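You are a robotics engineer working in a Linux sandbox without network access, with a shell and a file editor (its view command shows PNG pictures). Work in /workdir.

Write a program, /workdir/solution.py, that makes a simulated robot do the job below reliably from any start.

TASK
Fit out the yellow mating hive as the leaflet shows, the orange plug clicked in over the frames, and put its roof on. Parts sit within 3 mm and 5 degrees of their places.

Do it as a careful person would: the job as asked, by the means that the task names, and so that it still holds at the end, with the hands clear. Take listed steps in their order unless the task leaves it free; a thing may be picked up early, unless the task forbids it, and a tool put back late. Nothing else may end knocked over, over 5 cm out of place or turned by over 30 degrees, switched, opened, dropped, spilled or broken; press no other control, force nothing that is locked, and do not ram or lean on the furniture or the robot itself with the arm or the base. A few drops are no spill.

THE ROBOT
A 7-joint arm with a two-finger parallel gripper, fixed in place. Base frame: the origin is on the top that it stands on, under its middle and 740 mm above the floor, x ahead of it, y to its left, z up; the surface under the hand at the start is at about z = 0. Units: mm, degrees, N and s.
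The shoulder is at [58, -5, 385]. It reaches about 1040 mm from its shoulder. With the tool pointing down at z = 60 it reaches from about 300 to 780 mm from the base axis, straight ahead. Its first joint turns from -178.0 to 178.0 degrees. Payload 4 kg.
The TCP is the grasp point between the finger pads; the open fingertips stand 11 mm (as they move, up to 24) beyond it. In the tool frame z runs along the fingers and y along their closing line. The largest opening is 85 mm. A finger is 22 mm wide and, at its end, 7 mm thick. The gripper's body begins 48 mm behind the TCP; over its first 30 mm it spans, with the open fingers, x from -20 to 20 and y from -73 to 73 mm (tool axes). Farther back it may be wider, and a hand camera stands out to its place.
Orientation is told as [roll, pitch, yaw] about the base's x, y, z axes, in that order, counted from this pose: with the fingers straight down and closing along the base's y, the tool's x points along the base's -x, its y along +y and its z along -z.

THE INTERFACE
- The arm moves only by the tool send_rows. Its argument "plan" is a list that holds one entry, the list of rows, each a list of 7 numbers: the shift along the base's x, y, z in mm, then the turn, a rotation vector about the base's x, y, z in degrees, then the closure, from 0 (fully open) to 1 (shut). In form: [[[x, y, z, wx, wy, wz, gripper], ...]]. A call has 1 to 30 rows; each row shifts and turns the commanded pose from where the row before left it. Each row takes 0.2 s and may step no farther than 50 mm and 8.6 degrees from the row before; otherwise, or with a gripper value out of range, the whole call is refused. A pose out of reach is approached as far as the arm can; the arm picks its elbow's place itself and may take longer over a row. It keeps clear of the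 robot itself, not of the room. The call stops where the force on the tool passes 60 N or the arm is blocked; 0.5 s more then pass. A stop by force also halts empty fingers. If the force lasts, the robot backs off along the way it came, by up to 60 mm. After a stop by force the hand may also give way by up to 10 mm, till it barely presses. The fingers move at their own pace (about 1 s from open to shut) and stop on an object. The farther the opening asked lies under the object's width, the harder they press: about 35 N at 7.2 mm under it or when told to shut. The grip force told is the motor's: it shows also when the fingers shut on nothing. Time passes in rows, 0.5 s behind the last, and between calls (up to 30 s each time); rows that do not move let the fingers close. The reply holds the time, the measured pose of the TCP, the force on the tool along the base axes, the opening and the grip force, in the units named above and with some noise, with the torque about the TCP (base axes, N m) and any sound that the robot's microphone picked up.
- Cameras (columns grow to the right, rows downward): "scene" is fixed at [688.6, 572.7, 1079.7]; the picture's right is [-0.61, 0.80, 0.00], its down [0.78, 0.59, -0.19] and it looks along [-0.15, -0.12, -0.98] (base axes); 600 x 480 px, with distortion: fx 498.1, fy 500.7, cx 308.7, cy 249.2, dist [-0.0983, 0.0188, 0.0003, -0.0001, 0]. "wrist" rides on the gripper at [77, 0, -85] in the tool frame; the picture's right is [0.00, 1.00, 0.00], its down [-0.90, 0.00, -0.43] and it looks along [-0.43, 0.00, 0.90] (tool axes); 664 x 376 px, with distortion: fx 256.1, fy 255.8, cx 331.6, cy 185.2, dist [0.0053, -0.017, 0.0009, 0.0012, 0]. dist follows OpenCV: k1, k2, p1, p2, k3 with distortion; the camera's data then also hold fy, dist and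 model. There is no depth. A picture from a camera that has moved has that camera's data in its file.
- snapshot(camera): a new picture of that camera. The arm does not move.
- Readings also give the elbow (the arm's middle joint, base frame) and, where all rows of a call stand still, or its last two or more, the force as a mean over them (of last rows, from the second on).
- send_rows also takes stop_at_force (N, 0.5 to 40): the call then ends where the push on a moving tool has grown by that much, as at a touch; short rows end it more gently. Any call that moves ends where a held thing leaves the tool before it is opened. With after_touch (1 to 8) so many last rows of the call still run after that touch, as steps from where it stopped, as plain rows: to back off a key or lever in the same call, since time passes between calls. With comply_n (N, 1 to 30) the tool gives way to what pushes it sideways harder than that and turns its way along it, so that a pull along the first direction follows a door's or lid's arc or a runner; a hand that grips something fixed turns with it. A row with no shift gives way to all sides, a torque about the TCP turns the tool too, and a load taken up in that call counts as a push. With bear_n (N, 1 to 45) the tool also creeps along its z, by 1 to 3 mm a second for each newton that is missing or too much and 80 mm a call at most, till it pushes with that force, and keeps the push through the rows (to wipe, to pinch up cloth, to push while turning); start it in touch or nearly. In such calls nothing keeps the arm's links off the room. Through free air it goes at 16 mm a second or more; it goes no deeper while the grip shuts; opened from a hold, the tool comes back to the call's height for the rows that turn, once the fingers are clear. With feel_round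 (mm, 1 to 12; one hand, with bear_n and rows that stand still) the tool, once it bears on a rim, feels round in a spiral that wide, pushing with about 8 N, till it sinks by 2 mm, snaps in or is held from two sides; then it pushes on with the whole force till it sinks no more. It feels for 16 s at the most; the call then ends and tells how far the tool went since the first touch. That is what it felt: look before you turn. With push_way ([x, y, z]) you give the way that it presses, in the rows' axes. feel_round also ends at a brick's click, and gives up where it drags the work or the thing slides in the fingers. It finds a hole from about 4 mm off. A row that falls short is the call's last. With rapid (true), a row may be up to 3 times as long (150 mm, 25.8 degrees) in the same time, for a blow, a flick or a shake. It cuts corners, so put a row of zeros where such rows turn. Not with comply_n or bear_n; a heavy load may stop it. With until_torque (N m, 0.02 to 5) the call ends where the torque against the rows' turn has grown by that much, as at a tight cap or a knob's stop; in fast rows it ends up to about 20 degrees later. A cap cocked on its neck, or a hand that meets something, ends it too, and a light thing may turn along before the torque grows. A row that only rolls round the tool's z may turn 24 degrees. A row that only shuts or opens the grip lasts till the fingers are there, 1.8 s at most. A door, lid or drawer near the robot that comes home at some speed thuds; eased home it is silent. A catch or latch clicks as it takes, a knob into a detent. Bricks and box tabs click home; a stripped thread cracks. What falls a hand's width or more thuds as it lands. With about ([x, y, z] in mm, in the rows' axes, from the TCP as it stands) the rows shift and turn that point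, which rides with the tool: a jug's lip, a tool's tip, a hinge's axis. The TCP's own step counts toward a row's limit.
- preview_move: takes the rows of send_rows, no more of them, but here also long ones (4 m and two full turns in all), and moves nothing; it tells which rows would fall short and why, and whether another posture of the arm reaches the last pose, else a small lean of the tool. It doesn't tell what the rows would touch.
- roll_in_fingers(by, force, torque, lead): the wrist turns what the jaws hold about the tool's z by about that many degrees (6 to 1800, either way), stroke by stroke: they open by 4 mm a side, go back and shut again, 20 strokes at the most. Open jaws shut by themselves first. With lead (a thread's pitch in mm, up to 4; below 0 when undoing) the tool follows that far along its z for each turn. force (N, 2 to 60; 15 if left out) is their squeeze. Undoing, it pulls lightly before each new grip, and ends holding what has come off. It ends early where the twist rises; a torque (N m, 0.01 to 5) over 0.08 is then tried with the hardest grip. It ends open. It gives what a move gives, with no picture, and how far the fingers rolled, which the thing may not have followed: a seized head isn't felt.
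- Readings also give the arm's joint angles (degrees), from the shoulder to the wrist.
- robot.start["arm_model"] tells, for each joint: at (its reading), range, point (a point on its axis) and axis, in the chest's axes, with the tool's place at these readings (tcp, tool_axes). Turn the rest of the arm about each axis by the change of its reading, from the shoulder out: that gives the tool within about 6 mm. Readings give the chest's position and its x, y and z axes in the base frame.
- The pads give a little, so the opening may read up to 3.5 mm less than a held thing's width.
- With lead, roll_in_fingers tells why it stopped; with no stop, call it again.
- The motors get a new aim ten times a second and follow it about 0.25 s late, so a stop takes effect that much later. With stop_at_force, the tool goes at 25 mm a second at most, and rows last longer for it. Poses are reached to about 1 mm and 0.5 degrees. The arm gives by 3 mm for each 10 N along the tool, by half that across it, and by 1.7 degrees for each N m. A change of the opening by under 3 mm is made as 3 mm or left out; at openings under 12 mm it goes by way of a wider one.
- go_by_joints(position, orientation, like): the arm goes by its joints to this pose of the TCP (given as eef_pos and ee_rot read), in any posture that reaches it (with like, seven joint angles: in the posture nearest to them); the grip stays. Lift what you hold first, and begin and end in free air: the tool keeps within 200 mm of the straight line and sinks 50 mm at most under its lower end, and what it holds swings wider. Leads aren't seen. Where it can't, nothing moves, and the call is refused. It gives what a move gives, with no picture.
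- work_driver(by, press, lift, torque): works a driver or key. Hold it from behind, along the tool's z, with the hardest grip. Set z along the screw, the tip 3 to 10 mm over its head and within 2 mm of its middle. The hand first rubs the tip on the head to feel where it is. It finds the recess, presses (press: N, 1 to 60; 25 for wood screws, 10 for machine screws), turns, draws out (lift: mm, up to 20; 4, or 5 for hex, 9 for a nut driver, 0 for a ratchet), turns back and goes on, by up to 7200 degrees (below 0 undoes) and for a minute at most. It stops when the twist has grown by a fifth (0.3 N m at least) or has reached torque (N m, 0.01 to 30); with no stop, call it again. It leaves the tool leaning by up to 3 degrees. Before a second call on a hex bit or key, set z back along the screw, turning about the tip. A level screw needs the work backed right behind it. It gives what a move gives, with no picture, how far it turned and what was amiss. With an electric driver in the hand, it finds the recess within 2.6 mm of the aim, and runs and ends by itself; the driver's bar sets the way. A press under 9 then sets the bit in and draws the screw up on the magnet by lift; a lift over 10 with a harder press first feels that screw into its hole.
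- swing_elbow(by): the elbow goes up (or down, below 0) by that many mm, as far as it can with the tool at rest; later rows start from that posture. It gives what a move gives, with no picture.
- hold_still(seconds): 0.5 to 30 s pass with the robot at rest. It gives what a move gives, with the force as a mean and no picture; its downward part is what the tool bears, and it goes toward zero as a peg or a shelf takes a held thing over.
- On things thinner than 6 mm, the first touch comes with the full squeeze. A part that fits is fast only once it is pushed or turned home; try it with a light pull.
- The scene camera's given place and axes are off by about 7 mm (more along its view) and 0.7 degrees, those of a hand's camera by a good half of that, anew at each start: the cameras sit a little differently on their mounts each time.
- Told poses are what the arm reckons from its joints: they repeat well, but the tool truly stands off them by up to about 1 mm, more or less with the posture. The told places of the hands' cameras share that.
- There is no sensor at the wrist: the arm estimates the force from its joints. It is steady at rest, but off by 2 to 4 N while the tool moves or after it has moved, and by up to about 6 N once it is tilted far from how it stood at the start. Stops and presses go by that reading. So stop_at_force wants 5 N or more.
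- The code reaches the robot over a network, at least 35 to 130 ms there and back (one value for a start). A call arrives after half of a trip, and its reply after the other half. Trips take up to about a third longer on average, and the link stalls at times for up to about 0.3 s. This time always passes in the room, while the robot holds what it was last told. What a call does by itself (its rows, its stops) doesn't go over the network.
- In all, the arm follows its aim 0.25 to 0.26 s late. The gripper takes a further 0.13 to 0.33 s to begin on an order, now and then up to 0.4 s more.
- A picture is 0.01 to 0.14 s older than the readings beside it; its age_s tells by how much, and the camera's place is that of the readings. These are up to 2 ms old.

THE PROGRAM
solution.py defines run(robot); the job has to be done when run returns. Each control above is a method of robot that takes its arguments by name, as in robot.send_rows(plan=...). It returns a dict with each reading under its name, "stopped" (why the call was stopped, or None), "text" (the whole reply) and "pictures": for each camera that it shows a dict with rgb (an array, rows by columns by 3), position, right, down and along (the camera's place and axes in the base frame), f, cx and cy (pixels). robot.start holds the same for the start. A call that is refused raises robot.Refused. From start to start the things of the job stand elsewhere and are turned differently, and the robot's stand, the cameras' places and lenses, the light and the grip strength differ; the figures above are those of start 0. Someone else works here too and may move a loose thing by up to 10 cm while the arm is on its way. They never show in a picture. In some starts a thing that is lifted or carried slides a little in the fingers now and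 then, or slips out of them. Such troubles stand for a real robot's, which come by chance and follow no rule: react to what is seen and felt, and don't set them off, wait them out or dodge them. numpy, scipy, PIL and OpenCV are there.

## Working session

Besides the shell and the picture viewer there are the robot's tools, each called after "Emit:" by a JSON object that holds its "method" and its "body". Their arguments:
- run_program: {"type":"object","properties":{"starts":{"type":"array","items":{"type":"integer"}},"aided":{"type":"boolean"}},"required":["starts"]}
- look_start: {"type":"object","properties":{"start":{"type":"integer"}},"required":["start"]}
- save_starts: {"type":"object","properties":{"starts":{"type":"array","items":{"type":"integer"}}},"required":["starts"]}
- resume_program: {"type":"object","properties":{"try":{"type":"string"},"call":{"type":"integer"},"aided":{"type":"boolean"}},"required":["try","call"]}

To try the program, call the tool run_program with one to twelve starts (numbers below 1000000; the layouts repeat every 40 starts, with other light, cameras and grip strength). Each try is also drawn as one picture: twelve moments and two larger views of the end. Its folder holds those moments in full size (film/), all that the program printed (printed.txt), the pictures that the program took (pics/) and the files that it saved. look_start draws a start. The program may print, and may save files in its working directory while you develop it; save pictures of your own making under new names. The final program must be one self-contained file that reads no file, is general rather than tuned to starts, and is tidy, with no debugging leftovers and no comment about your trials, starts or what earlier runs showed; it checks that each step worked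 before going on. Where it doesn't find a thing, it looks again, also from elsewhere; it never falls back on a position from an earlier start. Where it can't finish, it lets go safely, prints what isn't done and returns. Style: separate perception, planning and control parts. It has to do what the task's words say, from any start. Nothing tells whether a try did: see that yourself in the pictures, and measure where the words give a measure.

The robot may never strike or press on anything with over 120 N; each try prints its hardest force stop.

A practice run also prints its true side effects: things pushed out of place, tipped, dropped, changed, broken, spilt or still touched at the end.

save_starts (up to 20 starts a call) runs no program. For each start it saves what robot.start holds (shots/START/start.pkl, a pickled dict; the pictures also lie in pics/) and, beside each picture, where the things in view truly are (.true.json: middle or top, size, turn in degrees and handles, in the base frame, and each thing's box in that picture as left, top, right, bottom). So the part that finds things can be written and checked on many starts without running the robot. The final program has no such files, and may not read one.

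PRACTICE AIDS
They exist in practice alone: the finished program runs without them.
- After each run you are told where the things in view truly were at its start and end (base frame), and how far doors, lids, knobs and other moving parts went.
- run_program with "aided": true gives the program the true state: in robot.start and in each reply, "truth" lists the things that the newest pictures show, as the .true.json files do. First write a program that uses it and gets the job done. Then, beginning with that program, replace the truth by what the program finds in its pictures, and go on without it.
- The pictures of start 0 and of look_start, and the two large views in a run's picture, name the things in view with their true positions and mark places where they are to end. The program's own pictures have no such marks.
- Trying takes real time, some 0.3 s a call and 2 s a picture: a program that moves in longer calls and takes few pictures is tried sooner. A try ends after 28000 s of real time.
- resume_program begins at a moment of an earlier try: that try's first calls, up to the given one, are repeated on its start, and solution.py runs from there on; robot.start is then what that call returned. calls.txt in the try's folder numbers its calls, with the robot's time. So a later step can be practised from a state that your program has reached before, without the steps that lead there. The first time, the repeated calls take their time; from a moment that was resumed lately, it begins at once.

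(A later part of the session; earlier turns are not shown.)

```bash
cd /workdir/dev; ls; wc -l p*.py; cat p4_kit.py
```

```text
bak24
bak26
bak31
build.sh
cases
chk.py
core.py
core_old.py
dims.py
drops.py
dry.py
e1.py
e2.py
e3.py
e4.py
e5.py
e6.py
e7.py
e8.py
ed.py
g1.py
g2.py
g3.py
g4.py
g5.py
gen.py
hive1.pkl
hook.py
hsum.py
kin0.py
kin_test.py
kinds.py
lg.sh
lint.py
m1.py
m2.py
m3.py
m4.py
meas.py
mk.py
mont.py
moved.py
old1
p1_geometry.py
p2_models.py
p3_vision.py
p4_kit.py
p5_planning.py
p6_control.py
p7_job.py
par.sh
paths.py
phys.py
r1.py
rec.py
recall.sh
recsum.py
rv.py
s1.pkl
sceneerr.pkl
show.py
slides.py
slips.py
t1.py
t10.py
t11.py
t12.py
t13.py
t14.py
t15.py
t16.py
t17.py
t18.py
t19.py
t2.py
t20.py
t21.py
t22.py
t23.py
t24.py
t25.py
t26.py
t27.py
t28.py
t29.py
t3.py
t30.py
t31.py
t32.py
t33.py
t34.py
t35.py
t36.py
t37.py
t38.py
t39.py
t4.py
t40.py
t41.py
t42.py
t43.py
t44.py
t45.py
t46.py
t47.py
t48.py
t49.py
t5.py
t6.py
t7.py
t8.py
t9.py
tr2
trace.py
traces
tv.py
u1.py
u2.py
u3.py
u4.py
u5.py
xlib.py
   124 p1_geometry.py
   294 p2_models.py
   510 p3_vision.py
   430 p4_kit.py
   671 p5_planning.py
   144 p6_control.py
   587 p7_job.py
    15 paths.py
    66 phys.py
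  2841 total


# How far a pose may be off, along and about the axes.
FLAT = (12, 12, 0.05, 0.02, 0.02, 8)
ON_TABLE = (12, 12, 0.6, 0.2, 0.2, 8)  # as the arm's own errors make it seem
IN_SLOT = (2, 3, 2, 2, 2, 2)
IN_RACK = (0.2, 3, 1, 0.5, 2, 1)
SEATED = (1.2, 1.2, 0.3, 0.3, 0.3, 1)
IN_HAND = (0.5, 0.7, 1.5, 0.4, 3, 0.4)
SLIPPED = (3, 0.7, 3, 0.5, 4, 0.5)
COCKED = (3, 1.5, 3, 4, 4, 2)
MISJUDGED = (8, 8, 6, 0.7, 0.7, 3)  # by a camera that is not calibrated
ADRIFT = (8, 8, 8, 8, 8, 8)
WORKSPACE = 1150

# A fitted pose, the share of its border that the pictures bear out, and how many points of that border show.
Fit = collections.namedtuple("Fit", "share count pose")
NO_FIT = Fit(0.0, 0, None)


def table_doubt(view):
    return ON_TABLE if view.tool is not None and view.camera.calibrated else FLAT


def best_of(fits):
    return max(fits, key=lambda found: found.share * found.count ** 0.25, default=NO_FIT)


def settle_on_table(view, shape, pose, others):
    unknown = Unknown(shape, pose, shift(*carry(pose, shape.centre)), table_doubt(view), others)
    fit([view], [unknown], (5, 4, 3, 2, 1.5))
    share, count = agreement(view, shape, unknown.pose, others)
    framed = view.shows(view.project(carry(unknown.pose, shape.skin(20)))).mean()
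    return Fit(share * min(1.0, 0.5 + framed), count, unknown.pose)


def spots(view, marks, radius, height, others, near):
    """Places on the table over which the picture shows a patch of these materials, the likeliest first."""
    centre, span = (np.zeros(2), WORKSPACE) if near is None else near
    cell = np.clip(radius / 12, 3, 8)
    steps = np.arange(-span - radius, span + radius, cell)
    x, y = np.meshgrid(centre[0] + steps, centre[1] + steps)
    points = np.stack([x, y, 0 * x + height], -1)
    uv, rays = view.project(points), points - view.pose[:3, 3]
    cover = np.max([lookup(view.likeness(mark), uv) for mark in marks], 0)
    cover *= view.shows(uv, 0) & (unit(rays) @ view.pose[:3, 2] > 0.45)
    marked = cover > 0.1
    cover[marked] *= np.isinf(view.cast(others, unit(rays[marked]))[0])
    core, wide = (cv2.GaussianBlur(cover, (0, 0), size * radius / cell) for size in (0.45, 1.0))
    patch = core - 0.9 * wide
    peak = (patch == cv2.dilate(patch, np.ones((7, 7)))) & (patch > 0.03)
    peak &= np.hypot(x - centre[0], y - centre[1]) < span
    return points[peak][np.argsort(-patch[peak])]


def bar_handles(width):
    """A hanging part is taken across its top bar, or by a lug when it lies flat."""
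    return [Handle((0, 0, -5), "x", width, (0, -25, 25))] + [
        Handle((0, y, -5), "z", 10, (0, -6, 6), range(0, 360, 10)) for y in (-61, 61)]


def edge_handles(width, edge, side, foot):
    """A hanging part may also be taken across any of its edges, or by the lip of its top bar."""
    points = [(0, y, z) for y in (-side, side) for z in (-35, -60, foot)] + [(0, 0, foot)]
    return [Handle(point, "x", edge, tilts=ALL_ROUND) for point in points] + [
        Handle((0, y, -5), "x", width, tilts=ALL_ROUND) for y in (-61, -45, 45, 61)] + [
        Handle((x, y, -5), "z", 10, tilts=(90, 270)) for x in (-4.3, 4.3) for y in (-36, -18, 0, 18, 36)]


class Kit:
    """Where the things are, as far as the pictures have shown."""

    def __init__(self):
        self.bench = None
        self.hand = Thing("hand", finger_shape(85))
        self.leaflet = Thing("leaflet", LEAFLET, [PAPER], [LEAFLET_LEAN])
        self.hive = Thing("hive", HIVE, [YELLOW, LINER], handles=[
            Handle((0, y, RIM - 2.5), "y", 5, (-90, -45, 0, 45, 90), (0,)) for y in (-71.5, 71.5)] + [
            Handle((x, 0, RIM - 2.5), "x", 4.6, (-40, 0, 40), (0,)) for x in (-118.7, 118.7)])
        self.rack = Thing("rack", RACK, [PINE, COMB, BROWN])
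        self.rest = Thing("plug rest", REST, [BROWN], period=0)
        self.gate = Thing("gate", GATE, [RED], [turn(x=75.56), turn(x=-90), turn(x=180)], handles=[
            Handle((0, -1.5, 76), "x", 50, tilts=range(-60, 61, 5)),
            Handle((0, -1.5, 55), "x", 50, tilts=range(-110, 111, 10)),
            Handle((0, -1.5, 15), "x", 50, tilts=range(40, 321, 10)),
            Handle((0, -12, 72), "x", 26, tilts=range(-90, 91, 10)),
            Handle((0, -1.5, 40), "z", 80, tilts=range(0, 360, 20))], spares=[
            Handle((0, -13, 70), "x", 26, tilts=range(95, 266, 5))] + [
            Handle((0, -1.5, z), "x", 50, tilts=range(95, 266, 5)) for z in (35, 55)])
        self.feeder = Thing("feeder", FEEDER, [BLUE], [turn(), turn(y=90), turn(x=90)], 180, [
            Handle((0, 0, 83), "y", 12), Handle((0, 0, 70), "x", 50, (-35, 35), range(-110, 111, 10))], [
            Handle((0, y, z), "x", 50, tilts=ALL_ROUND) for y in (-44, 0, 44) for z in (12, 45, 78)] + [
            Handle((x, y, 84), "x", 3, tilts=range(-45, 46, 15)) for x in (-23.5, 23.5) for y in (-30, 30)] + [
            Handle((0, y, 84), "y", width, (0, -6, 6), range(-60, 61, 15))
            for y, width in ((-54.5, 3), (0, 12), (54.5, 3))])
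        self.excluder = Thing("excluder", EXCLUDER, [WHITE], [turn(y=88.64), turn(x=83.25)], 180,
                              bar_handles(8), edge_handles(8, 4, 53.5, -91))
        self.frames = [Thing(f"frame {number}", FRAME, [PINE, COMB], [turn(y=88.5), turn(x=80.3), turn()], 180,
                             bar_handles(14), edge_handles(14, 10, 51, -83)) for number in (1, 2, 3, 4)]
        twists = (0, -12, 12, -24, 24)
        self.board = Thing("crown board", BOARD, [PLY], handles=[
            Handle((0, 0, 17), "x", 12, (0, -22, 22), twists=twists), Handle((0, 0, 17), "y", 76)], spares=[
            Handle((x, y, 3), "z", 6, tilts=ALL_ROUND) for x in (-104, 0, 104) for y in (-57, 0, 57) if x or y])
        self.plug = Thing("plug", PLUG, [ORANGE], [turn(y=90), turn(y=62.6), turn(y=180)], 0, [
            Handle((0, 0, z), "y", 27.5, tilts=range(-180, 180, 5)) for z in (12, 16)], [
            Handle((0, 0, 9), "x", 27.5, tilts=ALL_ROUND)])
        self.roof = Thing("roof", ROOF, [BROWN], period=180, handles=[
            Handle((0, 0, 53), "y", 18, (0, -18, 18, -34, 34), twists=twists)])
        self.parts = self.frames + [self.excluder, self.gate, self.feeder, self.board, self.plug, self.roof]
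        for thing, place in zip(self.parts, RACK_FRAMES + [RACK_EXCLUDER]):
            thing.carrier, thing.local, thing.seat = self.rack, place, place
        self.things = [self.hive, self.feeder, self.board, self.rack, self.roof, self.leaflet, self.gate, self.plug,
                       self.rest, self.excluder] + self.frames

    def bodies(self, *without):
        """Shape and pose of all known things but these and what they carry."""
        return [(thing.shape, thing.pose) for thing in self.things
                if thing.known and not any(thing is other or thing.rides(other) for other in without)]

    def obstacles(self, *without):
        """The bodies, the robot's stand, and the wall, which runs behind the robot and the leaflet."""
        fixed = [(STAND, np.eye(4)), (POLE, np.eye(4))]
        if self.leaflet.known:
            foot, top = carry(self.leaflet.pose, [(0, 0, 0), (0, 0, 307)])
            mirrored = np.cross(top, foot)[2] < 0
            fixed.append((WALL, turn(z=heading(top)) @ (shift(z=1500) @ turn(x=180) if mirrored else turn())))
        return self.bodies(*without) + fixed

    def loose(self):
        return [thing for thing in self.things if thing.carrier is None]

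    def lost(self):
        return [thing for thing in self.parts if not thing.known and thing.last is not None]

    def standing(self):
        """The things that are known to rest on the table."""
        return [thing for thing in self.loose() if thing.known and thing.levelled(thing.pose) is not None]

    def mark_bench(self):
        """Note the stretch of the bench that the things stand on: it is sure to bear a part."""
        feet = np.vstack([carry(pose, shape.skin(20)) for shape, pose in self.bodies()] + [[(60, 0, 0)]])
        self.bench = cv2.convexHull(feet[feet[:, 2] < 12, :2].astype(np.float32))

    def inland(self, site):
        """How far a place lies inside that stretch."""
        return cv2.pointPolygonTest(self.bench, (float(site[0]), float(site[1])), True)

    def over_hive(self, thing):
        """Whether a thing lies in the hive or on it."""
        if not thing.known:
            return False
        points = carry(inverse(self.hive.pose) @ thing.pose, thing.shape.skin(12))
        return bool(np.all(np.abs(points[:, :2]) < (116, 69), axis=1).any())

    def laden(self, thing):
        """The shape of a thing together with what it carries."""
        load = [box for other in self.things if other.carrier is thing for box in other.shape.boxes_at(other.local)]
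        return Shape(thing.shape.boxes + load, thing.shape.rods) if load else thing.shape

    def plausible(self, thing, pose):
        """Whether a thing can rest in this pose: borne under its middle, and not deep inside anything."""
        points = carry(pose, thing.shape.skin(5))
        gaps = np.min([points[:, 2]] + [shape.distance(carry(inverse(other), points))
                                        for shape, other in self.obstacles(thing)], 0)
        borne = gaps < 3.5
        for other in set(self.lost()) - {thing}:  # it may still be near its last place
            borne |= other.shape.distance(carry(inverse(other.last), points)) < 30
        contacts, middle = points[borne, :2].astype(np.float32), carry(pose, [thing.shape.centre])
        if self.leaflet.known and UNDER_LEAFLET.distance(carry(inverse(upright(self.leaflet.pose)), middle)) < 0:
            return False
        return gaps.min() > -3 and len(contacts) > 0 \
            and cv2.pointPolygonTest(cv2.convexHull(contacts), middle[0, :2].tolist(), True) > -9

    # ---- fitting near a given pose

    def unknown(self, thing, sigma, pose):
        pivot = shift(*carry(pose, thing.shape.centre))
        if thing.carrier is self.hand:
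            pivot = self.hand.pose @ shift(z=15) @ turn(y=heading(self.hand.pose[2, [2, 0]]))
        elif thing.carrier is self.rack:
            pivot = pose @ shift(z=8 - thing.seat[2, 3])
        elif thing.carrier is not None:
            pivot[:3, :3] = thing.carrier.pose[:3, :3]
        others = [(other.shape, other.pose) for other in self.things if other.known and other is not thing]
        if self.excluder.rides(self.hive) and (thing is self.hive or thing.rides(self.hive)):
            others.append((SHADOW, self.hive.pose))
        return Unknown(thing.shape, pose, pivot, sigma, others)

    def refit(self, views, thing, sigma, pose):
        fits = []
        for reaches in ((4, 3, 2, 1.5) if views[0].tool is None else (6, 4, 3, 2, 1.5), (2, 1.5, 1.5)):
            unknown = self.unknown(thing, sigma, pose)
            fit(views, [unknown], reaches)
            shares, counts = np.array([agreement(view, thing.shape, unknown.pose, unknown.others + view.robot)
                                       for view in views]).T
            fits.append(Fit(shares @ counts / max(counts.sum(), 1), counts.sum(), unknown.pose))
            if fits[0].share > 0.7:
                break
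        return max(fits, key=lambda found: found.share)

    def remeasure(self, views, thing):
        """The fit of a part that does not lie on the table; it is taken to be in its seat if that looks as good."""
        if thing.carrier is self.rack:
            slot, foot = self.rack.pose @ thing.seat, (0, 0, 8 - thing.seat[2, 3])
            fits = [self.refit(views, thing, IN_RACK, slot)]
            for lean in (-6, 6, -12, 12, -18, 18, -24, 24) if fits[0].share < 0.7 else ():
                fits.append(self.refit(views, thing, IN_RACK, slot @ turned_about(np.eye(4), foot, y=lean)))
            return max(fits, key=lambda found: (found.share + 0.15 * (found is fits[0])) * found.count ** 0.5)
        found = self.refit(views, thing, IN_SLOT, thing.pose)
        if thing.seat is None:
            return found
        seated = self.refit(views, thing, SEATED, thing.carrier.pose @ thing.seat)
        return found if seated.share < 0.75 and found.share > max(seated.share + 0.07, 0.6) else seated

    def way_up(self, views, thing, pose):
        """The feeder has the same border when turned over: it lies as before, unless its inner edges deny that."""
        if thing is not self.feeder:
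            return pose
        kept, turned = pose, pose @ turned_about(np.eye(4), FEEDER.centre, x=180)
        if pose[:3, 2] @ (thing.pose if thing.known else thing.last)[:3, 2] < 0:
            kept, turned = turned, kept
        gain = sum(sign * creasing(view, FEEDER, pose, self.bodies(thing) + view.robot)
                   for view in views if view.tool is not None for sign, pose in ((1, turned), (-1, kept)))
        return turned if gain > 15 else kept

    def sight_hive(self, view):
        """The fit of the hive in the picture of a camera that is not calibrated yet."""
        hive, others = self.hive, self.bodies(self.hive) + view.robot
        poses = [raised(hive.pose, height) @ turn(z=yaw) for height in (-10, -5, 0, 5, 10) for yaw in (-2, 0, 2)]
        guesses = search(view, HIVE, poses, others, 28, 2.0)
        found = best_of(self.refit([view], hive, MISJUDGED, guess) for _, guess in guesses[:3])
        if found.share < 0.7:
            moved = self.find(view, hive, (hive.centre[:2], 150), hive.pose)
            found = best_of([found, self.refit([view], hive, MISJUDGED, moved.pose)]) if moved.share else found
        return found

    def landing_board(self, view, pose):
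        """How much speaks for the landing board of a hive in this pose, or against it."""
        points = carry(pose, HIVE.skin(4)[HIVE.skin(4)[:, 1] < -76])
        rays, uv = points - view.pose[:3, 3], view.project(points)
        depth = view.cast([(HIVE, pose)] + self.bodies(self.hive) + view.robot, unit(rays))[0]
        seen = view.shows(uv) & (depth > np.linalg.norm(rays, axis=1) - 1)
        return (lookup(view.likeness(LINER), uv[None])[0] - 0.3)[seen].sum()

    def calibrate(self, views, sightings):
        """Fit the cameras' errors to pictures in which the hive seems to stand so; whether they all agree then."""
        ahead, reverse = (sum(self.landing_board(view, pose @ turn(z=yaw)) for view, pose in zip(views, sightings))
                          for yaw in (0, 180))
        sightings = [pose @ turn(z=180 * (reverse > ahead)) for pose in sightings]
        unknown = self.unknown(self.hive, FLAT, upright(sightings[-1]))
        reconcile(views, sightings, unknown)
        fit(views, [unknown], (3, 2, 1.5, 1.5), calibrate=True)
        for view in views:
            view.camera.calibrated = True
        for thing in self.loose():
            if thing.known:
                thing.pose = unknown.pose @ (turn() if thing is self.hive else inverse(sightings[0]) @ thing.pose)
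        shares = [agreement(view, HIVE, unknown.pose, unknown.others + view.robot)[0] for view in views]
        self.hive.sure = bool(min(shares) > 0.55)
        return self.hive.sure

    def learn(self, view, but=()):
        Chart(view, self.bodies()).learn(but)

    def track(self, view, thing):
        """Bring a thing's pose up to date. True if seen, False if it has gone, None if the picture does not tell."""
        level, close = thing.levelled(thing.pose) if thing.carrier is None else None, view.tool is not None
        if level is not None:
            found = self.refit([view], thing, table_doubt(view), level)
        else:
            found = self.remeasure([view], thing) if close else NO_FIT
        if found.count < 25:
            return None
        if level is not None and close and thing is self.plug:  # only a close picture tells which way it lies
            found = best_of([found, self.find(view, thing, (thing.centre[:2], 150))])
        elif level is not None and found.share < 0.6:
            other = self.find(view, thing, (thing.centre[:2], 150), level)
            if other.share > max(found.share + 0.1, 0.55) and other.count > 0.6 * found.count:
                found = other
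        if found.share < 0.45:
            thing.sure &= found.share > 0.3
            return None if found.share > 0.3 else False
        if close or not np.less(thing.offset(found.pose, thing.pose), (7, 15)).all():
            thing.pose, thing.sure = self.way_up([view], thing, found.pose), close
        return True

    def gauge(self, view, part):
        """Measure how a part sits in the fingers, where it may have sunk or turned; whether it shows there."""
        tool, others = self.hand.pose, self.bodies(part) + view.robot
        down, pads = -unit(tool[2, :3] * (1, 0, 1)), (0, 0, 15)

        def trials(sigma, drops, turns):
            poses = [tool @ raised(turned_about(part.local, pads, **angles), drop, down)
                     for drop in drops for angles in turns]
            guesses = search(view, part.shape, poses, others, 4, 2.0, tool[:3, [0, 2]].T)
            moved = (self.refit([view], part, sigma, guess) for _, guess in guesses[:8])
            return [found for found in moved if novelty(view, part.shape, found.pose, fits[0].pose, others) > 0.08]

        def merit(found):
            move = inverse(tool) @ found.pose @ inverse(part.local)
            slide = carry(move, pads) - pads
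            oddness = np.linalg.norm(slide - 0.7 * max(slide @ down, 0) * down) + 0.3 * np.linalg.norm(rotvec(move))
            left_over = uncovered(view, part.shape, found.pose, RED) if part is self.gate else 0
            return found.share + 0.09 * (found is fits[0]) - oddness / 80 - 3 / (found.count + 1) - left_over / 1500

        fits = [self.refit([view], part, IN_HAND, part.pose)]
        fits += trials(SLIPPED, (0, 6, 12), [{"y": angle} for angle in range(-16, 17, 4)])
        if max(fits, key=merit).share < 0.78:
            fits += trials(SLIPPED, (0, 6, 12, 18, 24), [{"y": angle} for angle in range(-60, 61, 5)])
            fits += trials(COCKED, (0,), [{"x": angle} for angle in range(-20, 21, 4)])
        found = max(fits, key=merit)
        if found.share >= 0.35:
            part.pose = found.pose
        return found.share >= 0.35

    # ---- searching

    def find(self, view, thing, near=None, like=None):
        """The best fit of a thing on the table, `near` (place, radius) or anywhere, turned `like` a pose or anyhow."""
        shape, others = self.laden(thing), self.bodies(thing) + view.robot
        marked = np.isin(shape.material, thing.marks)
        low, high = shape.low[marked].min(0), shape.high[marked].max(0)
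        middle, radius = (low + high) / 2, np.linalg.norm(np.sort(high - low)[1:]) / 2
        step = np.clip(800 / shape.radius, 4, 20)
        if like is None:
            fits, turns = [], [turn(z=yaw) @ rest for rest in thing.rests
                               for yaw in np.arange(0, max(thing.period, 1) if abs(rest[2, 2]) > 0.99 else 360, step)]
        else:
            fits = [settle_on_table(view, shape, like, others)]
            turns = [turn(z=yaw) @ like for yaw in step * np.arange(-(50 // step), 50 // step + 1)]
        turns = [shift(*-carry(pose, middle)[:2]) @ pose for pose in turns]
        for spot in spots(view, thing.marks, radius, carry(turns[0], middle)[2], others, near)[:8]:
            gap, tried = np.clip(0.06 * shape.radius * view.scale(spot), 1.3, 2.5), []
            for _, pose in search(view, shape, shift(*spot[:2]) @ np.array(turns), others, 0.5 * radius + 5, gap):
                if len(tried) < 4 and all(thing.offset(pose, other)[1] > 25 for other in tried):
                    tried.append(pose)
                    fits.append(settle_on_table(view, shape, pose, others))
                    if 0.3 < fits[-1].share < 0.8:
                        fits += [settle_on_table(view, shape, slid, others)
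                                 for _, slid in search(view, shape, [fits[-1].pose], others, 18, 1.3)]
            if best_of(fits).share > 0.65:
                break
        return best_of(fits)

    def spot(self, view, thing, near=None):
        """Search the table for a thing, by default all round the hive; whether it was found."""
        if near is None and self.hive.known and thing is not self.hive:
            near = self.hive.centre[:2], 520 if thing is self.leaflet else 700
        found = self.find(view, thing, near)
        seen = found.share > 0.5 and (self.bench is None or self.inland(found.pose[:2, 3]) > -150)
        if seen:
            thing.pose, thing.sure = found.pose, False
        return seen

    def update(self, view):
        """Look for all things on the table in a picture of the whole bench."""
        for thing in self.loose():
            if self.track(view, thing) is False if thing.known else thing.last is None:
                thing.sure = False
                self.spot(view, thing)
        self.learn(view)

    def quest(self, views, thing, centre, span):
        odds, bodies = views[0].camera.odds(), self.bodies(thing)
        return Quest([Chart(view, bodies).weigh(odds) for view in views], thing.shape, bodies, centre, span)

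    def seek(self, views, thing, centre):
        """The fit of the best pose, whatever it is, in which close pictures show a part near a place."""
        quest, tried, results = self.quest(views, thing, centre, 260), [], [(0.0, NO_FIT)]

        def examine(pose, sigma=ADRIFT):
            found = self.refit(views, thing, sigma, pose)
            colours = quest.rate(found.pose[None] @ shift(*thing.shape.centre))[0]
            framed = sum(view.shows(view.project(carry(found.pose, thing.shape.centre)), 10) for view in views)
            if found.count > 60 and framed > 1 and (colours > 0 or found.share > 0.8) \
                    and self.plausible(thing, found.pose):
                results.append(((found.share + 0.5 * colours) * found.count ** 0.25, found))
                results.sort(key=lambda result: -result[0])

        for hint in thing.hints:
            examine(hint, IN_SLOT)
        for view in views[-3:]:
            if (lying := self.find(view, thing, (centre, 260))).share > 0.6:
                examine(lying.pose, ON_TABLE)
        for pose in quest.best(thing.hints):
            if len(tried) < 12 and not any(np.less(thing.offset(pose, other), (12, 15)).all() for other in tried):
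                tried.append(pose)
                examine(pose)
        for step in quest.random.normal(0, 3, (12, 6)):
            if 0.3 < results[0][1].share < 0.75:
                examine(nudged(results[0][1].pose @ shift(*thing.shape.centre), step) @ shift(*-thing.shape.centre))
        return results[0][1]

    def confirm(self, views, thing, enough):
        """Measure a part again; False if the pictures show its place, and too little of it there."""
        found = self.remeasure(views, thing)
        if found.count > 60 and found.share >= enough:
            thing.pose = found.pose
        return found.count <= 60 or found.share >= enough

    def rediscover(self, views, centre, shaken):
        """Give a place to that lost part which close pictures show best; whether there is one."""
        finds = {shape: self.seek(views, thing, centre) for shape, thing in {t.shape: t for t in self.lost()}.items()}
        shape = max(finds, key=lambda shape: finds[shape].share, default=None)
        if shape is None or finds[shape].share < 0.58:
            return False
        pose = finds[shape].pose
        thing = min((thing for thing in self.lost() if thing.shape is shape),
                    key=lambda thing: min(thing.offset(thing.last, pose)[0], 25) + (thing in shaken))
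        pose = self.way_up(views, thing, pose)
        level = thing.levelled(pose)
        thing.pose, thing.sure = pose if level is None else level, True
        return True

    def recover(self, views, centre):
        """Check the parts round a place, and search for all that are lost; those found may have hidden others."""
        shaken = [thing for thing in self.parts if thing.known and thing.levelled(thing.pose) is None
                  and np.linalg.norm(thing.centre[:2] - centre) < 260]
        for _ in range(2):
            shaken = [thing for thing in shaken if not self.confirm(views, thing, 0.6)]
        states, found = {thing: dict(vars(thing)) for thing in shaken}, True
        for thing in shaken:
            thing.lose()
        while found:
            found = self.rediscover(views, centre, shaken)
            for thing in shaken:
                if not thing.known:
                    vars(thing).update(states[thing])
                    if not self.confirm(views, thing, 0.6 if found else 0.4):
                        thing.lose()
```

```bash
cd /workdir/dev; cat p7_job.py
```

```text
# =============================================================================
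# The job: looking, taking, placing, and the steps of the leaflet
# =============================================================================

HANG, ROOF_SEAT = 107.8, 101.5  # heights in the hive of the frames' tops and of the roof's lower edge

# A part, the thing that takes it, its seat there, and the places relative to that thing at which it may be let go.
# The first look at the two is taken from one of the `peeks`: steps to the side, along the closing line and along
# the base's y. `sight` tells whether the wrist camera, at a point in the part's frame, sees the part go in.
# `leeway` is how far off the part may seem: most seats hold their parts more closely than a picture can tell.
Fitting = collections.namedtuple("Fitting", "thing base seat places peeks sight leeway",
                                 defaults=[[(0, 0)], lambda camera: True, 4.0])


def fittings_of(kit):
    """The leaflet's steps."""
    def either_way(thing, seat, entry, low, *more, falls=(0,)):
        places = [Place(raised(seat, fall) @ twin, entry - fall, low - fall, fall / 40)
                  for fall in falls for twin in thing.twins]
        return Fitting(thing, kit.hive, seat, places, *more)

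    # The gate is let go with its foot against the wall, a little way into its guides, and slides home.
    slots = [Place(shift(GATE_X, -74.2, GUIDE_TOP - depth) @ turn(x=np.degrees(0.8 / depth)),
                   RIM + 11 - GUIDE_TOP + depth, depth + 7, 12 / depth) for depth in (22, 17, 13, 10, 7)]
    # Where fingers that hold a hanging part well have no room, it slides the last of its way.
    falls, hole = (0, 5.5, 9, 12.5), shift(HOLE_X, 0, 6)
    return [
        Fitting(kit.gate, kit.hive, shift(GATE_X, -74.5, FLOOR) @ turn(x=1.2), slots,
                [(0, -8)], lambda camera: camera[1] < -8),
        either_way(kit.feeder, shift(FEEDER_X, 0, FLOOR), 116, 85),
        either_way(kit.excluder, shift(EXCLUDER_X, 0, HANG), 114, 21, falls=falls),
        *[either_way(frame, shift(x, 0, HANG), 105, 21, falls=falls) for frame, x in zip(kit.frames, FRAME_X[::-1])],
        either_way(kit.board, shift(z=HANG), 25, 11, [(-50, 0), (50, 0)], lambda camera: camera[2] > 75, 3.2),
        Fitting(kit.plug, kit.board, hole, [Place(hole @ turn(z=yaw), 34, 23) for yaw in range(0, 360, 30)],
                [(-45, 0), (45, 0)], lambda camera: camera[2] > 60),
        either_way(kit.roof, shift(z=ROOF_SEAT), 45, 36, [(-130, 0), (130, 0)], lambda camera: camera[2] > 110, 2.5)]


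def nearest_seat(fitting):
    """Of the ways in which a part can sit in its seat, the one that is nearest to how it is turned."""
    seats = [fitting.seat @ twin for twin in fitting.thing.twins]
    return min(seats, key=lambda seat: apart(fitting.base.pose @ seat, fitting.thing.pose)[1])


class Worker:
    def __init__(self, robot):
        self.kit = Kit()
        self.control = Control(robot, self.kit.hand)
        self.planner = Planner(self.control.arm, self.kit)
        self.fittings = fittings_of(self.kit)
        self.held, self.plan = None, None
        self.goal = None  # the tool pose that the hand is making for
        self.home = np.eye(4)  # where the hive belongs, in its own frame

    # ---- getting about

    def router(self):
        load = self.held and (self.held.shape, self.held.local)
        return Router(self.control.arm, self.kit.obstacles(self.kit.hand), min(self.control.opening, 85), load)

    def follow(self, route):
        for leg in route[1]:
            if apart(self.control.pose, leg[-1])[0] > 1 or len(leg) > 1:
                self.control.move(leg)

    def travel(self, end, onward=()):
        """Go through free air to a pose, in a posture from which the arm can follow the poses onward."""
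        self.travel_to_any([(end, onward)])

    def travel_to_any(self, goals):
        """Go to one of the first (pose, poses onward), if possible without a change of posture; its number."""
        control, router = self.control, self.router()
        for number, (end, onward) in enumerate(goals[:12]):
            courses = self.planner.courses(self.held, end @ self.held.local) if self.held else []
            for course in courses[:24] + [None]:
                if route := router.route(control.posture[None], control.pose, end, onward, course):
                    self.follow(route)
                    return number
        route = router.route(control.posture[None], control.pose, router.hub(control.pose))
        if route:
            self.follow(route)
        else:
            control.feel([router.aloft(control.pose, 300)], 15)
        if router.aloft(control.pose, 250)[2, 3] < control.pose[2, 3] + 1:
            for number, (end, onward) in enumerate(goals[:20]):
                for stations, route in router.swings(control.posture, (router.hub(end), control.pose), end, onward):
                    if all(map(control.swing, stations)):
                        self.follow(route)
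                        return number
        raise Trouble("there is no free way")

    # ---- looking

    def visit(self, target, distance, earlier=()):
        """Take a picture of a point with the wrist camera, from elsewhere than the earlier ones."""
        poses = self.planner.vantages(target, distance, self.control.pose, [view.tool for view in earlier])
        self.travel_to_any([(pose, ()) for pose in poses])
        return self.control.look("wrist")

    def calibrate(self, scene):
        """Calibrate both cameras on the hive, which the scene camera has found; whether that has worked."""
        kit, views, sightings = self.kit, [scene], [self.kit.hive.pose]
        for distance in (300, 240, 240):
            views.append(self.visit(kit.hive.centre, distance, views[1:]))
            found = kit.sight_hive(views[-1])
            if found.share < 0.6:
                return False
            sightings.append(found.pose)
            kit.hive.pose = upright(found.pose)
        kit.hive.pose = sightings[0]
        if kit.calibrate(views, sightings):
            for view in views[1:]:
                kit.learn(view)
            kit.update(scene)
            kit.update(self.control.look("scene"))
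        return kit.hive.sure

    def survey(self):
        """Find the things and calibrate the cameras; the arm moves out of the way where that fails."""
        kit, control = self.kit, self.control
        for side in (-25, 50, -25, -25, None):
            scene = control.look("scene")
            kit.update(scene)
            if kit.hive.known and self.calibrate(scene):
                break
            if side is None:
                raise Hopeless("the hive is not to be seen")
            for camera in control.cameras.values():
                camera.reset()
            hub = self.router().hub(control.pose)
            control.feel(through([control.pose, hub, turned_about(hub, control.arm.shoulder, z=side)]))
        for thing in kit.loose():
            if not thing.known and thing is not kit.rest:
                self.hunt(thing)
        kit.mark_bench()

    def review(self, view, target):
        """Bring a thing up to date, and what stands near it, but for the parts that have been fitted."""
        kit, centre = self.kit, target.centre
        for thing in kit.things:
            near = thing.known and thing.shape.distance(carry(inverse(thing.pose), [centre]))[0] < 90
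            if near and (thing is target or not thing.rides(kit.hive)) and kit.track(view, thing) is False:
                thing.doubt()
        kit.learn(view)

    def inspect(self, thing):
        """Find a thing on the table in a close picture, or lose it."""
        views = []
        while len(views) < 2 and not thing.sure and thing.levelled(thing.pose) is not None:
            views.append(self.visit(thing.centre, 170 + thing.shape.radius, views))
            like = thing.levelled(thing.pose) if thing is self.kit.hive else None
            found = self.kit.find(views[-1], thing, (thing.centre[:2], 130), like)
            if found.share > 0.55 and (thing not in self.kit.parts or self.kit.plausible(thing, found.pose)):
                thing.pose, thing.sure = self.kit.way_up(views, thing, found.pose), True
                self.review(views[-1], thing)
        if not thing.sure:
            thing.lose()

    def examine(self, site, thing):
        """Look at a place from several sides, till a lost part is found there."""
        kit, views = self.kit, []
        while len(views) < 5 and not thing.known:
            views.append(self.visit(np.r_[site, 50], 290, views))
            for other in kit.standing():
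                kit.track(views[-1], other)
            kit.learn(views[-1], but=(YELLOW, LINER))
            if len(views) >= 3:
                kit.recover(views, site)
        for view, other in itertools.product(views, kit.standing()):
            if not other.sure:
                kit.track(view, other)

    def hunt(self, thing):
        """Look for a lost thing: round its last place, where the scene camera shows its colours, then all over."""
        kit = self.kit
        middle = (kit.hive.pose if kit.hive.known else kit.hive.last)[:3, 3] * (1, 1, 0)
        if thing in kit.parts and thing.last is not None:
            sites = []
            for pose in thing.hints[::-1]:
                site = carry(pose, thing.shape.centre)[:2]
                if not thing.known and all(np.linalg.norm(site - other) > 150 for other in sites):
                    sites.append(site)
                    self.examine(site, thing)
            if not thing.known:
                self.control.feel([self.router().hub(self.control.pose)])
                pose = kit.quest([self.control.look("scene")], thing, middle[:2], 600).best([])[0]
                if kit.inland(pose[:2, 3]) > -150:
                    self.examine(carry(pose, thing.shape.centre)[:2], thing)
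        for back, aside in ((None, None), (250, 200), (250, -200), (0, 250), (-150, 0), (0, -250)):
            if thing.known:
                return
            if back is None:
                kit.spot(self.control.look("scene"), thing)
            else:
                site = middle - back * unit(middle) + aside * np.cross(UP, unit(middle))
                kit.spot(self.visit(site, 430), thing, (site[:2], 380))
            if thing.known:
                self.inspect(thing)

    def locate(self, thing):
        """Make sure of where a part is, and of what is round it."""
        kit = self.kit
        kit.update(self.control.look("scene"))
        for other in dict.fromkeys([thing.carrier or thing, kit.hive] + kit.things):
            needed = other in (thing.carrier or thing, kit.hive)
            if needed and other.known and not other.sure:
                self.inspect(other)
            if not other.known and other.carrier is None and (needed or other.last is not None):
                self.hunt(other)
                other.last = other.last if needed else None
        if not kit.hive.known:
            raise Missing("the hive is not to be seen")

    def seated(self, fitting):
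        thing, base = fitting.thing, fitting.base
        if thing is self.kit.plug and thing.carrier is base and self.control.clicked:
            return True
        return thing.known and thing.sure and base.known \
            and np.less(thing.offset(thing.pose, base.pose @ fitting.seat), (fitting.leeway, 4.8)).all()

    def verify(self, *fittings):
        """Measure parts that should be in their seats, looking from elsewhere where they do not seem to be."""
        kit, views = self.kit, []
        target = np.mean([carry(each.base.pose @ each.seat, each.thing.shape.centre) for each in fittings], 0)
        for fitting in fittings:
            fitting.thing.sure = False
        for number in range(3):
            open_ones = [fitting for fitting in fittings if not self.seated(fitting)]
            if not open_ones:
                return
            views.append(self.visit(target, 230, views) if number or len(fittings) > 1 else self.control.look("wrist"))
            if kit.track(views[-1], kit.hive) is not False:
                for fitting in open_ones:
                    kit.track(views[-1], fitting.thing)
        for fitting in fittings:
            if not fitting.thing.sure:
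                fitting.thing.doubt()

    # ---- taking and placing

    def pinch(self, thing, plan):
        """Close the fingers on a thing; False if it or the hive is no longer where the plan has it."""
        kit, control, way = self.kit, self.control, plan.taking.way
        tool = self.goal = plan.start @ plan.grip.before
        control.set_opening(plan.taking.opening)
        self.travel(raised(tool, HOVER, way), [tool, raised(tool, HOVER, way)] + plan.onward)
        before = {other: other.pose for other in kit.things if other.known}
        self.review(control.look("wrist"), thing)
        if thing.known and not thing.sure:
            thing.doubt()
        if not thing.sure or not all(other.known for other in before) \
                or not all(within(other.pose, before[other], 8, 6) for other in (thing, kit.hive)):
            return False
        tool = thing.pose @ plan.grip.before
        if min(hand_clearance(raised(tool, height, way), plan.taking.opening, kit.obstacles(thing))
               for height in (0, 35)) < -1.5:
            raise Trouble(f"there is no room for the hand at the {thing.name}")
        control.settle(raised(tool, 35, way))
        if not control.feel([tool], 5, stop_at_force=8):
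            control.settle(tool)
        if within(control.pose, tool, 3, 3):
            control.set_opening(0)
            askew = 0.25 * abs(plan.grip.twist)  # a thing turns the last of its way only once it is lifted
            if -min(4.5, 0.8 * plan.grip.width) < control.opening - plan.grip.width < 2.5 + askew:
                return True
            control.set_opening(plan.taking.opening)
        control.move([raised(control.pose, HOVER, way)], 15)
        thing.lose() if thing.astray else thing.doubt()
        raise Trouble(f"the {thing.name} could not be gripped")

    def lift(self, thing, plan):
        self.held, self.plan = thing, plan._replace(start=thing.pose)
        thing.carrier, thing.local = self.kit.hand, inverse(plan.grip.tool)
        self.control.move([raised(self.control.aim, HOVER, plan.taking.way)], 10)
        self.goal = plan.place.pose @ plan.grip.tool

    def shunt(self, fitting, sequel):
        """Slide the hive by its rim, well within its place, so that there is a move for a part; whether that helps."""
        control, hive = self.control, self.kit.hive
        plan = self.planner.shunt(fitting, hive.pose @ self.home, sequel)
        if plan is None or not self.pinch(hive, plan):
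            return plan is not None
        home = hive.pose @ self.home
        with contextlib.suppress(Dropped):
            for _ in range(3):
                grip = inverse(hive.pose) @ control.pose
< truncated lines 289-291 >
...verse(grip)
                if not self.kit.track(control.look("wrist"), hive) or stop or within(hive.pose, plan.place.pose, 3, 3):
                    break
        control.set_opening(plan.leaving.opening + 8)
        control.aim = control.pose
        control.move([raised(control.pose, HOVER)], 10)
        hive.sure = False
        self.inspect(hive)
        self.home = inverse(hive.pose if hive.known else hive.last) @ home
        return True

    def gauge(self, base=None):
        """Measure the held part and the thing that takes it in one picture; what `track` says of that thing."""
        view = self.control.look("wrist")
        if not self.kit.gauge(view, self.held) and self.control.opening < max(self.plan.grip.width - 5, 1):
            raise Dropped(f"the {self.held.name} is no longer in the fingers")
        self.kit.learn(view)
        if base is None:
            return None
        seen = self.kit.track(view, self.kit.hive)
        return seen if base is self.kit.hive else self.kit.track(view, base)

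    def let_go(self, opening, carrier, way=UP):
        control = self.control
        control.set_opening(opening)
        self.held.ride(carrier)
        self.held.sure, self.held = False, None
        control.move([raised(control.pose, HOVER, way)], 10)

    def lay_down(self, pose, opening, way=UP):
        """Set the held thing down in a pose."""
        control, thing = self.control, self.held
        self.travel(raised(pose, 30, way) @ inverse(thing.local), [pose @ inverse(thing.local)])
        self.gauge()
        tool = pose @ inverse(thing.local)
        control.settle(raised(tool, 30, way))
        if not control.feel([raised(tool, 6, way)], 4, stop_at_force=8):
            control.feel([raised(tool, -1.5)], 1.5, stop_at_force=6)
        self.let_go(opening, None, way)
        if within(thing.pose, pose, 5, 5):
            thing.pose = pose
        if thing.levelled(thing.pose) is None:
            thing.doubt()

    def holding(self, fitting, height=0.0, aside=(0, 0, 0)):
        """The tool pose that has the held part over its place."""
        return shift(*aside) @ raised(fitting.base.pose @ self.plan.place.local, height) @ inverse(self.held.local)

    def approach(self, fitting):
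        """Bring the held part near its place, to where one picture shows both."""
        kit, control, base, place = self.kit, self.control, fitting.base, self.plan.place
        tool, router = functools.partial(self.holding, fitting), self.router()
        asides = [a * unit(tool()[:3, 1] * (1, 1, 0)) + b * base.pose[:3, 1] for a, b in fitting.peeks]
        asides.sort(key=lambda aside: self.planner.peril(self.held, (base.centre + aside)[:2], router.bodies) - min(
            control.arm.slack(tool(place.entry, aside)), 4 * router.free([tool(place.entry, aside)]), 60) / 60)
        asides, checked = asides + [(0, 0, 0)], False
        for _ in range(5):
            aim = tool()
            if not within(control.pose, tool(place.entry, asides[0]), 15, 8):
                goals = [(tool(place.entry, aside), [tool(place.low), aim]) for aside in asides]
                asides.insert(0, asides.pop(self.travel_to_any(goals)))
            control.settle(tool(place.entry, asides[0]))
            seen = self.gauge(base)
            if not (seen or seen is None and checked):
                control.move([router.aloft(control.pose, 230)])
                kit.update(control.look("scene"))
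                kit.track(self.visit(kit.hive.centre, 330), kit.hive)
                checked = kit.hive.sure
            elif within(tool(), aim, 4, 2.5):
                return control.settle(tool(place.entry, asides[0]))
        raise Trouble(f"the {base.name} is not to be seen under the {self.held.name}")

    def arrived(self, fitting):
        """Whether the hand has brought the held part to its place."""
        missing = difference(self.control.pose, self.holding(fitting))
        return np.hypot(*missing[:2]) < 2.5 and missing[2] < 3.5 and np.linalg.norm(missing[3:]) < 4

    def grope(self, fitting):
        """While the plug's collar rests on the rim of the hole, which it hides, set it down a little to the side."""
        control, tool = self.control, functools.partial(self.holding, fitting)
        for angle in (0, 180, 60, 240, 120, 300):
            if 3.5 <= (control.pose - tool())[2, 3] < 8:
                aside = carry(turn(z=angle), (1.5, 0, 0))
                control.move([raised(control.pose, 5)])
                control.settle(tool(9, aside))
                control.feel([tool(-1.5, aside)], 1.5, stop_at_force=7)
        return self.arrived(fitting)

    def insert(self, fitting):
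        """Lower the held part into its place, measuring both on the way, and let it go."""
        kit, control, thing, base, place = self.kit, self.control, self.held, fitting.base, self.plan.place
        tool, bearing = functools.partial(self.holding, fitting), base.pose[:3, 1] * 1.5 * (thing is kit.gate)
        self.approach(fitting)
        detour = []
        for dodge in (0, 1.6, -1.6, 3.2, -3.2, 0):
            if not control.feel(detour + [tool(place.low)], 5, stop_at_force=8):
                self.gauge(base)
                control.settle(tool(place.low))
                if not control.feel([tool(place.low - 4, bearing), tool(min(place.low - 4, 25), bearing)], 3,
                                    stop_at_force=7):
                    control.feel([tool(-1.5, bearing)], 1.5, stop_at_force=7)
                if not (thing is kit.plug and self.grope(fitting)):
                    self.gauge(base)
                if self.arrived(fitting):
                    self.let_go(self.plan.leaving.opening, base)
                    thing.hints.append(thing.pose)
                    thing.local = thing.seat = nearest_seat(fitting)
                    return
            control.move([raised(control.pose, 12)])
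            self.gauge(base)
            height, aside = max((control.pose - tool())[2, 3], place.low), dodge * base.pose[:3, 1]
            detour = [tool(height - 26, aside)] * int(height - 26 > place.low)
            control.settle(tool(height, aside * len(detour)))
        raise Trouble(f"the {thing.name} does not go in")

    def put_back(self):
        """Set the held thing down where it was taken, or else on whatever is under it."""
        control, plan = self.control, self.plan
        control.feel([self.router().aloft(control.pose, 137)], 5, stop_at_force=15)
        try:
            self.lay_down(plan.start, plan.taking.opening, plan.taking.way)
        except Dropped:
            raise
        except Trouble:
            control.feel([raised(control.pose, -self.held.centre[2])], stop_at_force=6)
            control.set_opening(plan.taking.opening)

    def regain(self, trouble):
        """Get the hand empty and clear after a trouble."""
        if not isinstance(trouble, Dropped):
            self.planner.failures += [self.goal] * (self.goal is not None)
            if self.held is not None:
                with contextlib.suppress(Dropped):
                    self.put_back()
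        if self.held is not None:
            self.held.doubt()
            self.held = None
        self.control.feel([self.router().aloft(self.control.pose, 150)])

    def persist(self, move, *arguments):
        """Make a move again and again while it returns False or meets with trouble."""
        trouble, patience = Trouble("the parts do not stay in their places"), 24
        while patience > 0:
            try:
                self.goal, patience = None, patience - 1
                if move(*arguments) is not False:
                    return
            except Hopeless:
                raise
            except Trouble as error:
                trouble, patience = error, patience - 7 * isinstance(error, Missing)
                self.regain(error)
        raise trouble

    # ---- the steps

    def bring(self, fitting, plan):
        """Carry out a plan that takes a part to its seat or to the table."""
        if self.pinch(fitting.thing, plan):
            fitting.thing.hints = [fitting.thing.pose, fitting.base.pose @ fitting.seat]
            self.lift(fitting.thing, plan)
            if plan.place.local is None:
                self.lay_down(plan.place.pose, plan.leaving.opening)
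            else:
                self.insert(fitting)
                self.verify(fitting)

    def rake(self, thing, stroke):
        """Draw or push a thing along with the shut fingertips."""
        control, start, move = self.control, stroke.start, shift(*(stroke.end - stroke.start)[:3, 3])
        self.goal = start
        control.set_opening(0)
        self.travel(raised(start, HOVER), [start, stroke.end])
        control.settle(raised(start, 40))
        if stroke.bearing:
            control.settle(raised(start, 12))
            control.feel([raised(start, -10)], 1.5, stop_at_force=5)
            control.feel([move @ control.pose], 5, bear_n=3)
        else:
            control.feel([start], 3, stop_at_force=6)
            control.feel([move @ raised(control.pose, 0.5)], 5, stop_at_force=9)
            control.feel([raised(control.pose, -5, unit(move[:3, 3]))])
        control.move([raised(control.pose, HOVER)], 10)
        control.set_opening(60)
        thing.hints.append(move @ thing.pose)
        thing.lose()

    def free(self, fitting):
        """Get a part out into the open; a frame from the rack, or the hive, may have to make room for that."""
        kit, planner, thing, ready = self.kit, self.planner, fitting.thing, self.planner.ready_rests(fitting)
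        neighbours = [other for other in self.fittings if other.thing.carrier is kit.rack and other is not fitting
                      and np.linalg.norm(other.thing.centre - thing.centre) < 150 and not kit.over_hive(thing)]
        if plan := planner.clear_away(thing, ready):
            self.bring(fitting, plan)
            thing.astray = not (thing.known and any(thing.pose[2, :3] @ rest[2, :3] > 0.99 for rest in ready))
        elif stroke := planner.rake(thing, self.control.pose):
            self.rake(thing, stroke)
        else:
            for other in sorted(neighbours, key=lambda other: np.linalg.norm(other.thing.centre - thing.centre)):
                if plan := planner.choose(other, other.thing.handles):
                    self.bring(other, plan)
                    return thing.lose()
            if HIVE.distance(carry(inverse(kit.hive.pose), [thing.centre]))[0] > 160 or not self.shunt(
                    fitting, lambda: planner.clear_away(thing, ready) or planner.rake(thing, self.control.pose)):
                raise Hopeless(f"the {thing.name} cannot be got at")
            thing.lose()

    def advance(self, fitting):
        """One move towards getting a part into its seat; parts that have fallen over the hive come away first."""
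        thing, planner = fitting.thing, self.planner
        self.locate(thing)
        if self.seated(fitting):
            return thing.ride(fitting.base, nearest_seat(fitting))
        strays = [other for other in itertools.takewhile(lambda other: other is not fitting, self.fittings[::-1])
                  if self.kit.over_hive(other.thing) and not self.seated(other)]
        if strays:
            return self.free(max(strays, key=lambda other: other.thing.centre[2]))
        if not thing.known:
            raise Missing(f"the {thing.name} is not to be seen")
        thing.pose = thing.squared(thing.pose)
        plan, over_hive = planner.choose(fitting, thing.handles), self.kit.over_hive(thing)
        if plan is None and (over_hive or thing.astray):
            plan = planner.choose(fitting, thing.handles + thing.spares)
        if plan:
            return self.bring(fitting, plan)
        ready = planner.ready_rests(fitting)
        if over_hive or thing.astray and ready:
            return self.free(fitting)
        if not self.shunt(fitting, lambda: planner.choose(fitting, thing.handles)):
            if not ready:
                raise Hopeless(f"the {thing.name} cannot be brought to its place")
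            thing.astray = True

    def complete(self, fittings):
        """Whether these parts all sit in their seats; if not, a move is made towards that."""
        for a, b in itertools.permutations(self.fittings, 2):
            if a.thing.shape is b.thing.shape and self.seated(a._replace(thing=b.thing)) and not self.seated(a):
                a.thing.swap(b.thing)
        missing = [fitting for fitting in fittings if not self.seated(fitting)]
        if missing:
            self.advance(missing[0])
        return not missing

    def press_plug(self):
        """Press on the plug's head with the shut fingertips."""
        plug, control = self.kit.plug, self.control
        control.set_opening(0)
        pokes = self.planner.pokes(carry(plug.pose, (0, 0, 16)), control.pose, self.kit.obstacles(), 5)
        self.travel_to_any([(raised(tool, 40), [raised(tool, -5)]) for tool in pokes])
        tool = self.goal = raised(control.aim, -40)
        control.settle(raised(tool, 10))
        control.feel([raised(tool, -4)], 1.5, stop_at_force=6)
        control.press(52)
        control.move([raised(tool, 70)])
        control.set_opening(60)

    def fit_plug(self, fittings):
        self.control.clicked = False
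        for _ in range(4):
            self.persist(self.complete, fittings)
            if not self.control.clicked:
                self.persist(self.press_plug)
            self.persist(self.verify, *fittings[-2:])
            if self.control.clicked:
                return
        raise Trouble("the plug does not click in")

    def recheck(self, fittings):
        """Before the hive is covered, put right what has been disturbed in it."""
        self.persist(self.verify, *fittings[1:])
        self.persist(self.complete, fittings)

    def withdraw(self):
        self.control.feel([self.router().aloft(self.control.pose, 260)])

    def steps(self):
        """The steps of the job, as (name, function)."""
        kit, fittings = self.kit, self.fittings
        steps = [("survey", functools.partial(self.persist, self.survey))]
        for count, fitting in enumerate(fittings):
            if fitting.thing is kit.board:
                steps.append(("check of the inside", functools.partial(self.recheck, fittings[:count])))
            step = self.fit_plug if fitting.thing is kit.plug else functools.partial(self.persist, self.complete)
            steps.append((fitting.thing.name, functools.partial(step, fittings[:count + 1])))
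        return steps


def run(robot):
    worker = Worker(robot)
    steps = worker.steps()
    for number, (_, step) in enumerate(steps):
        try:
            step()
        except (Trouble, robot.Refused) as trouble:
            print(f"Stopped: {trouble}. Not done: {', '.join(name for name, _ in steps[number:])}.")
            break
    worker.withdraw()
```

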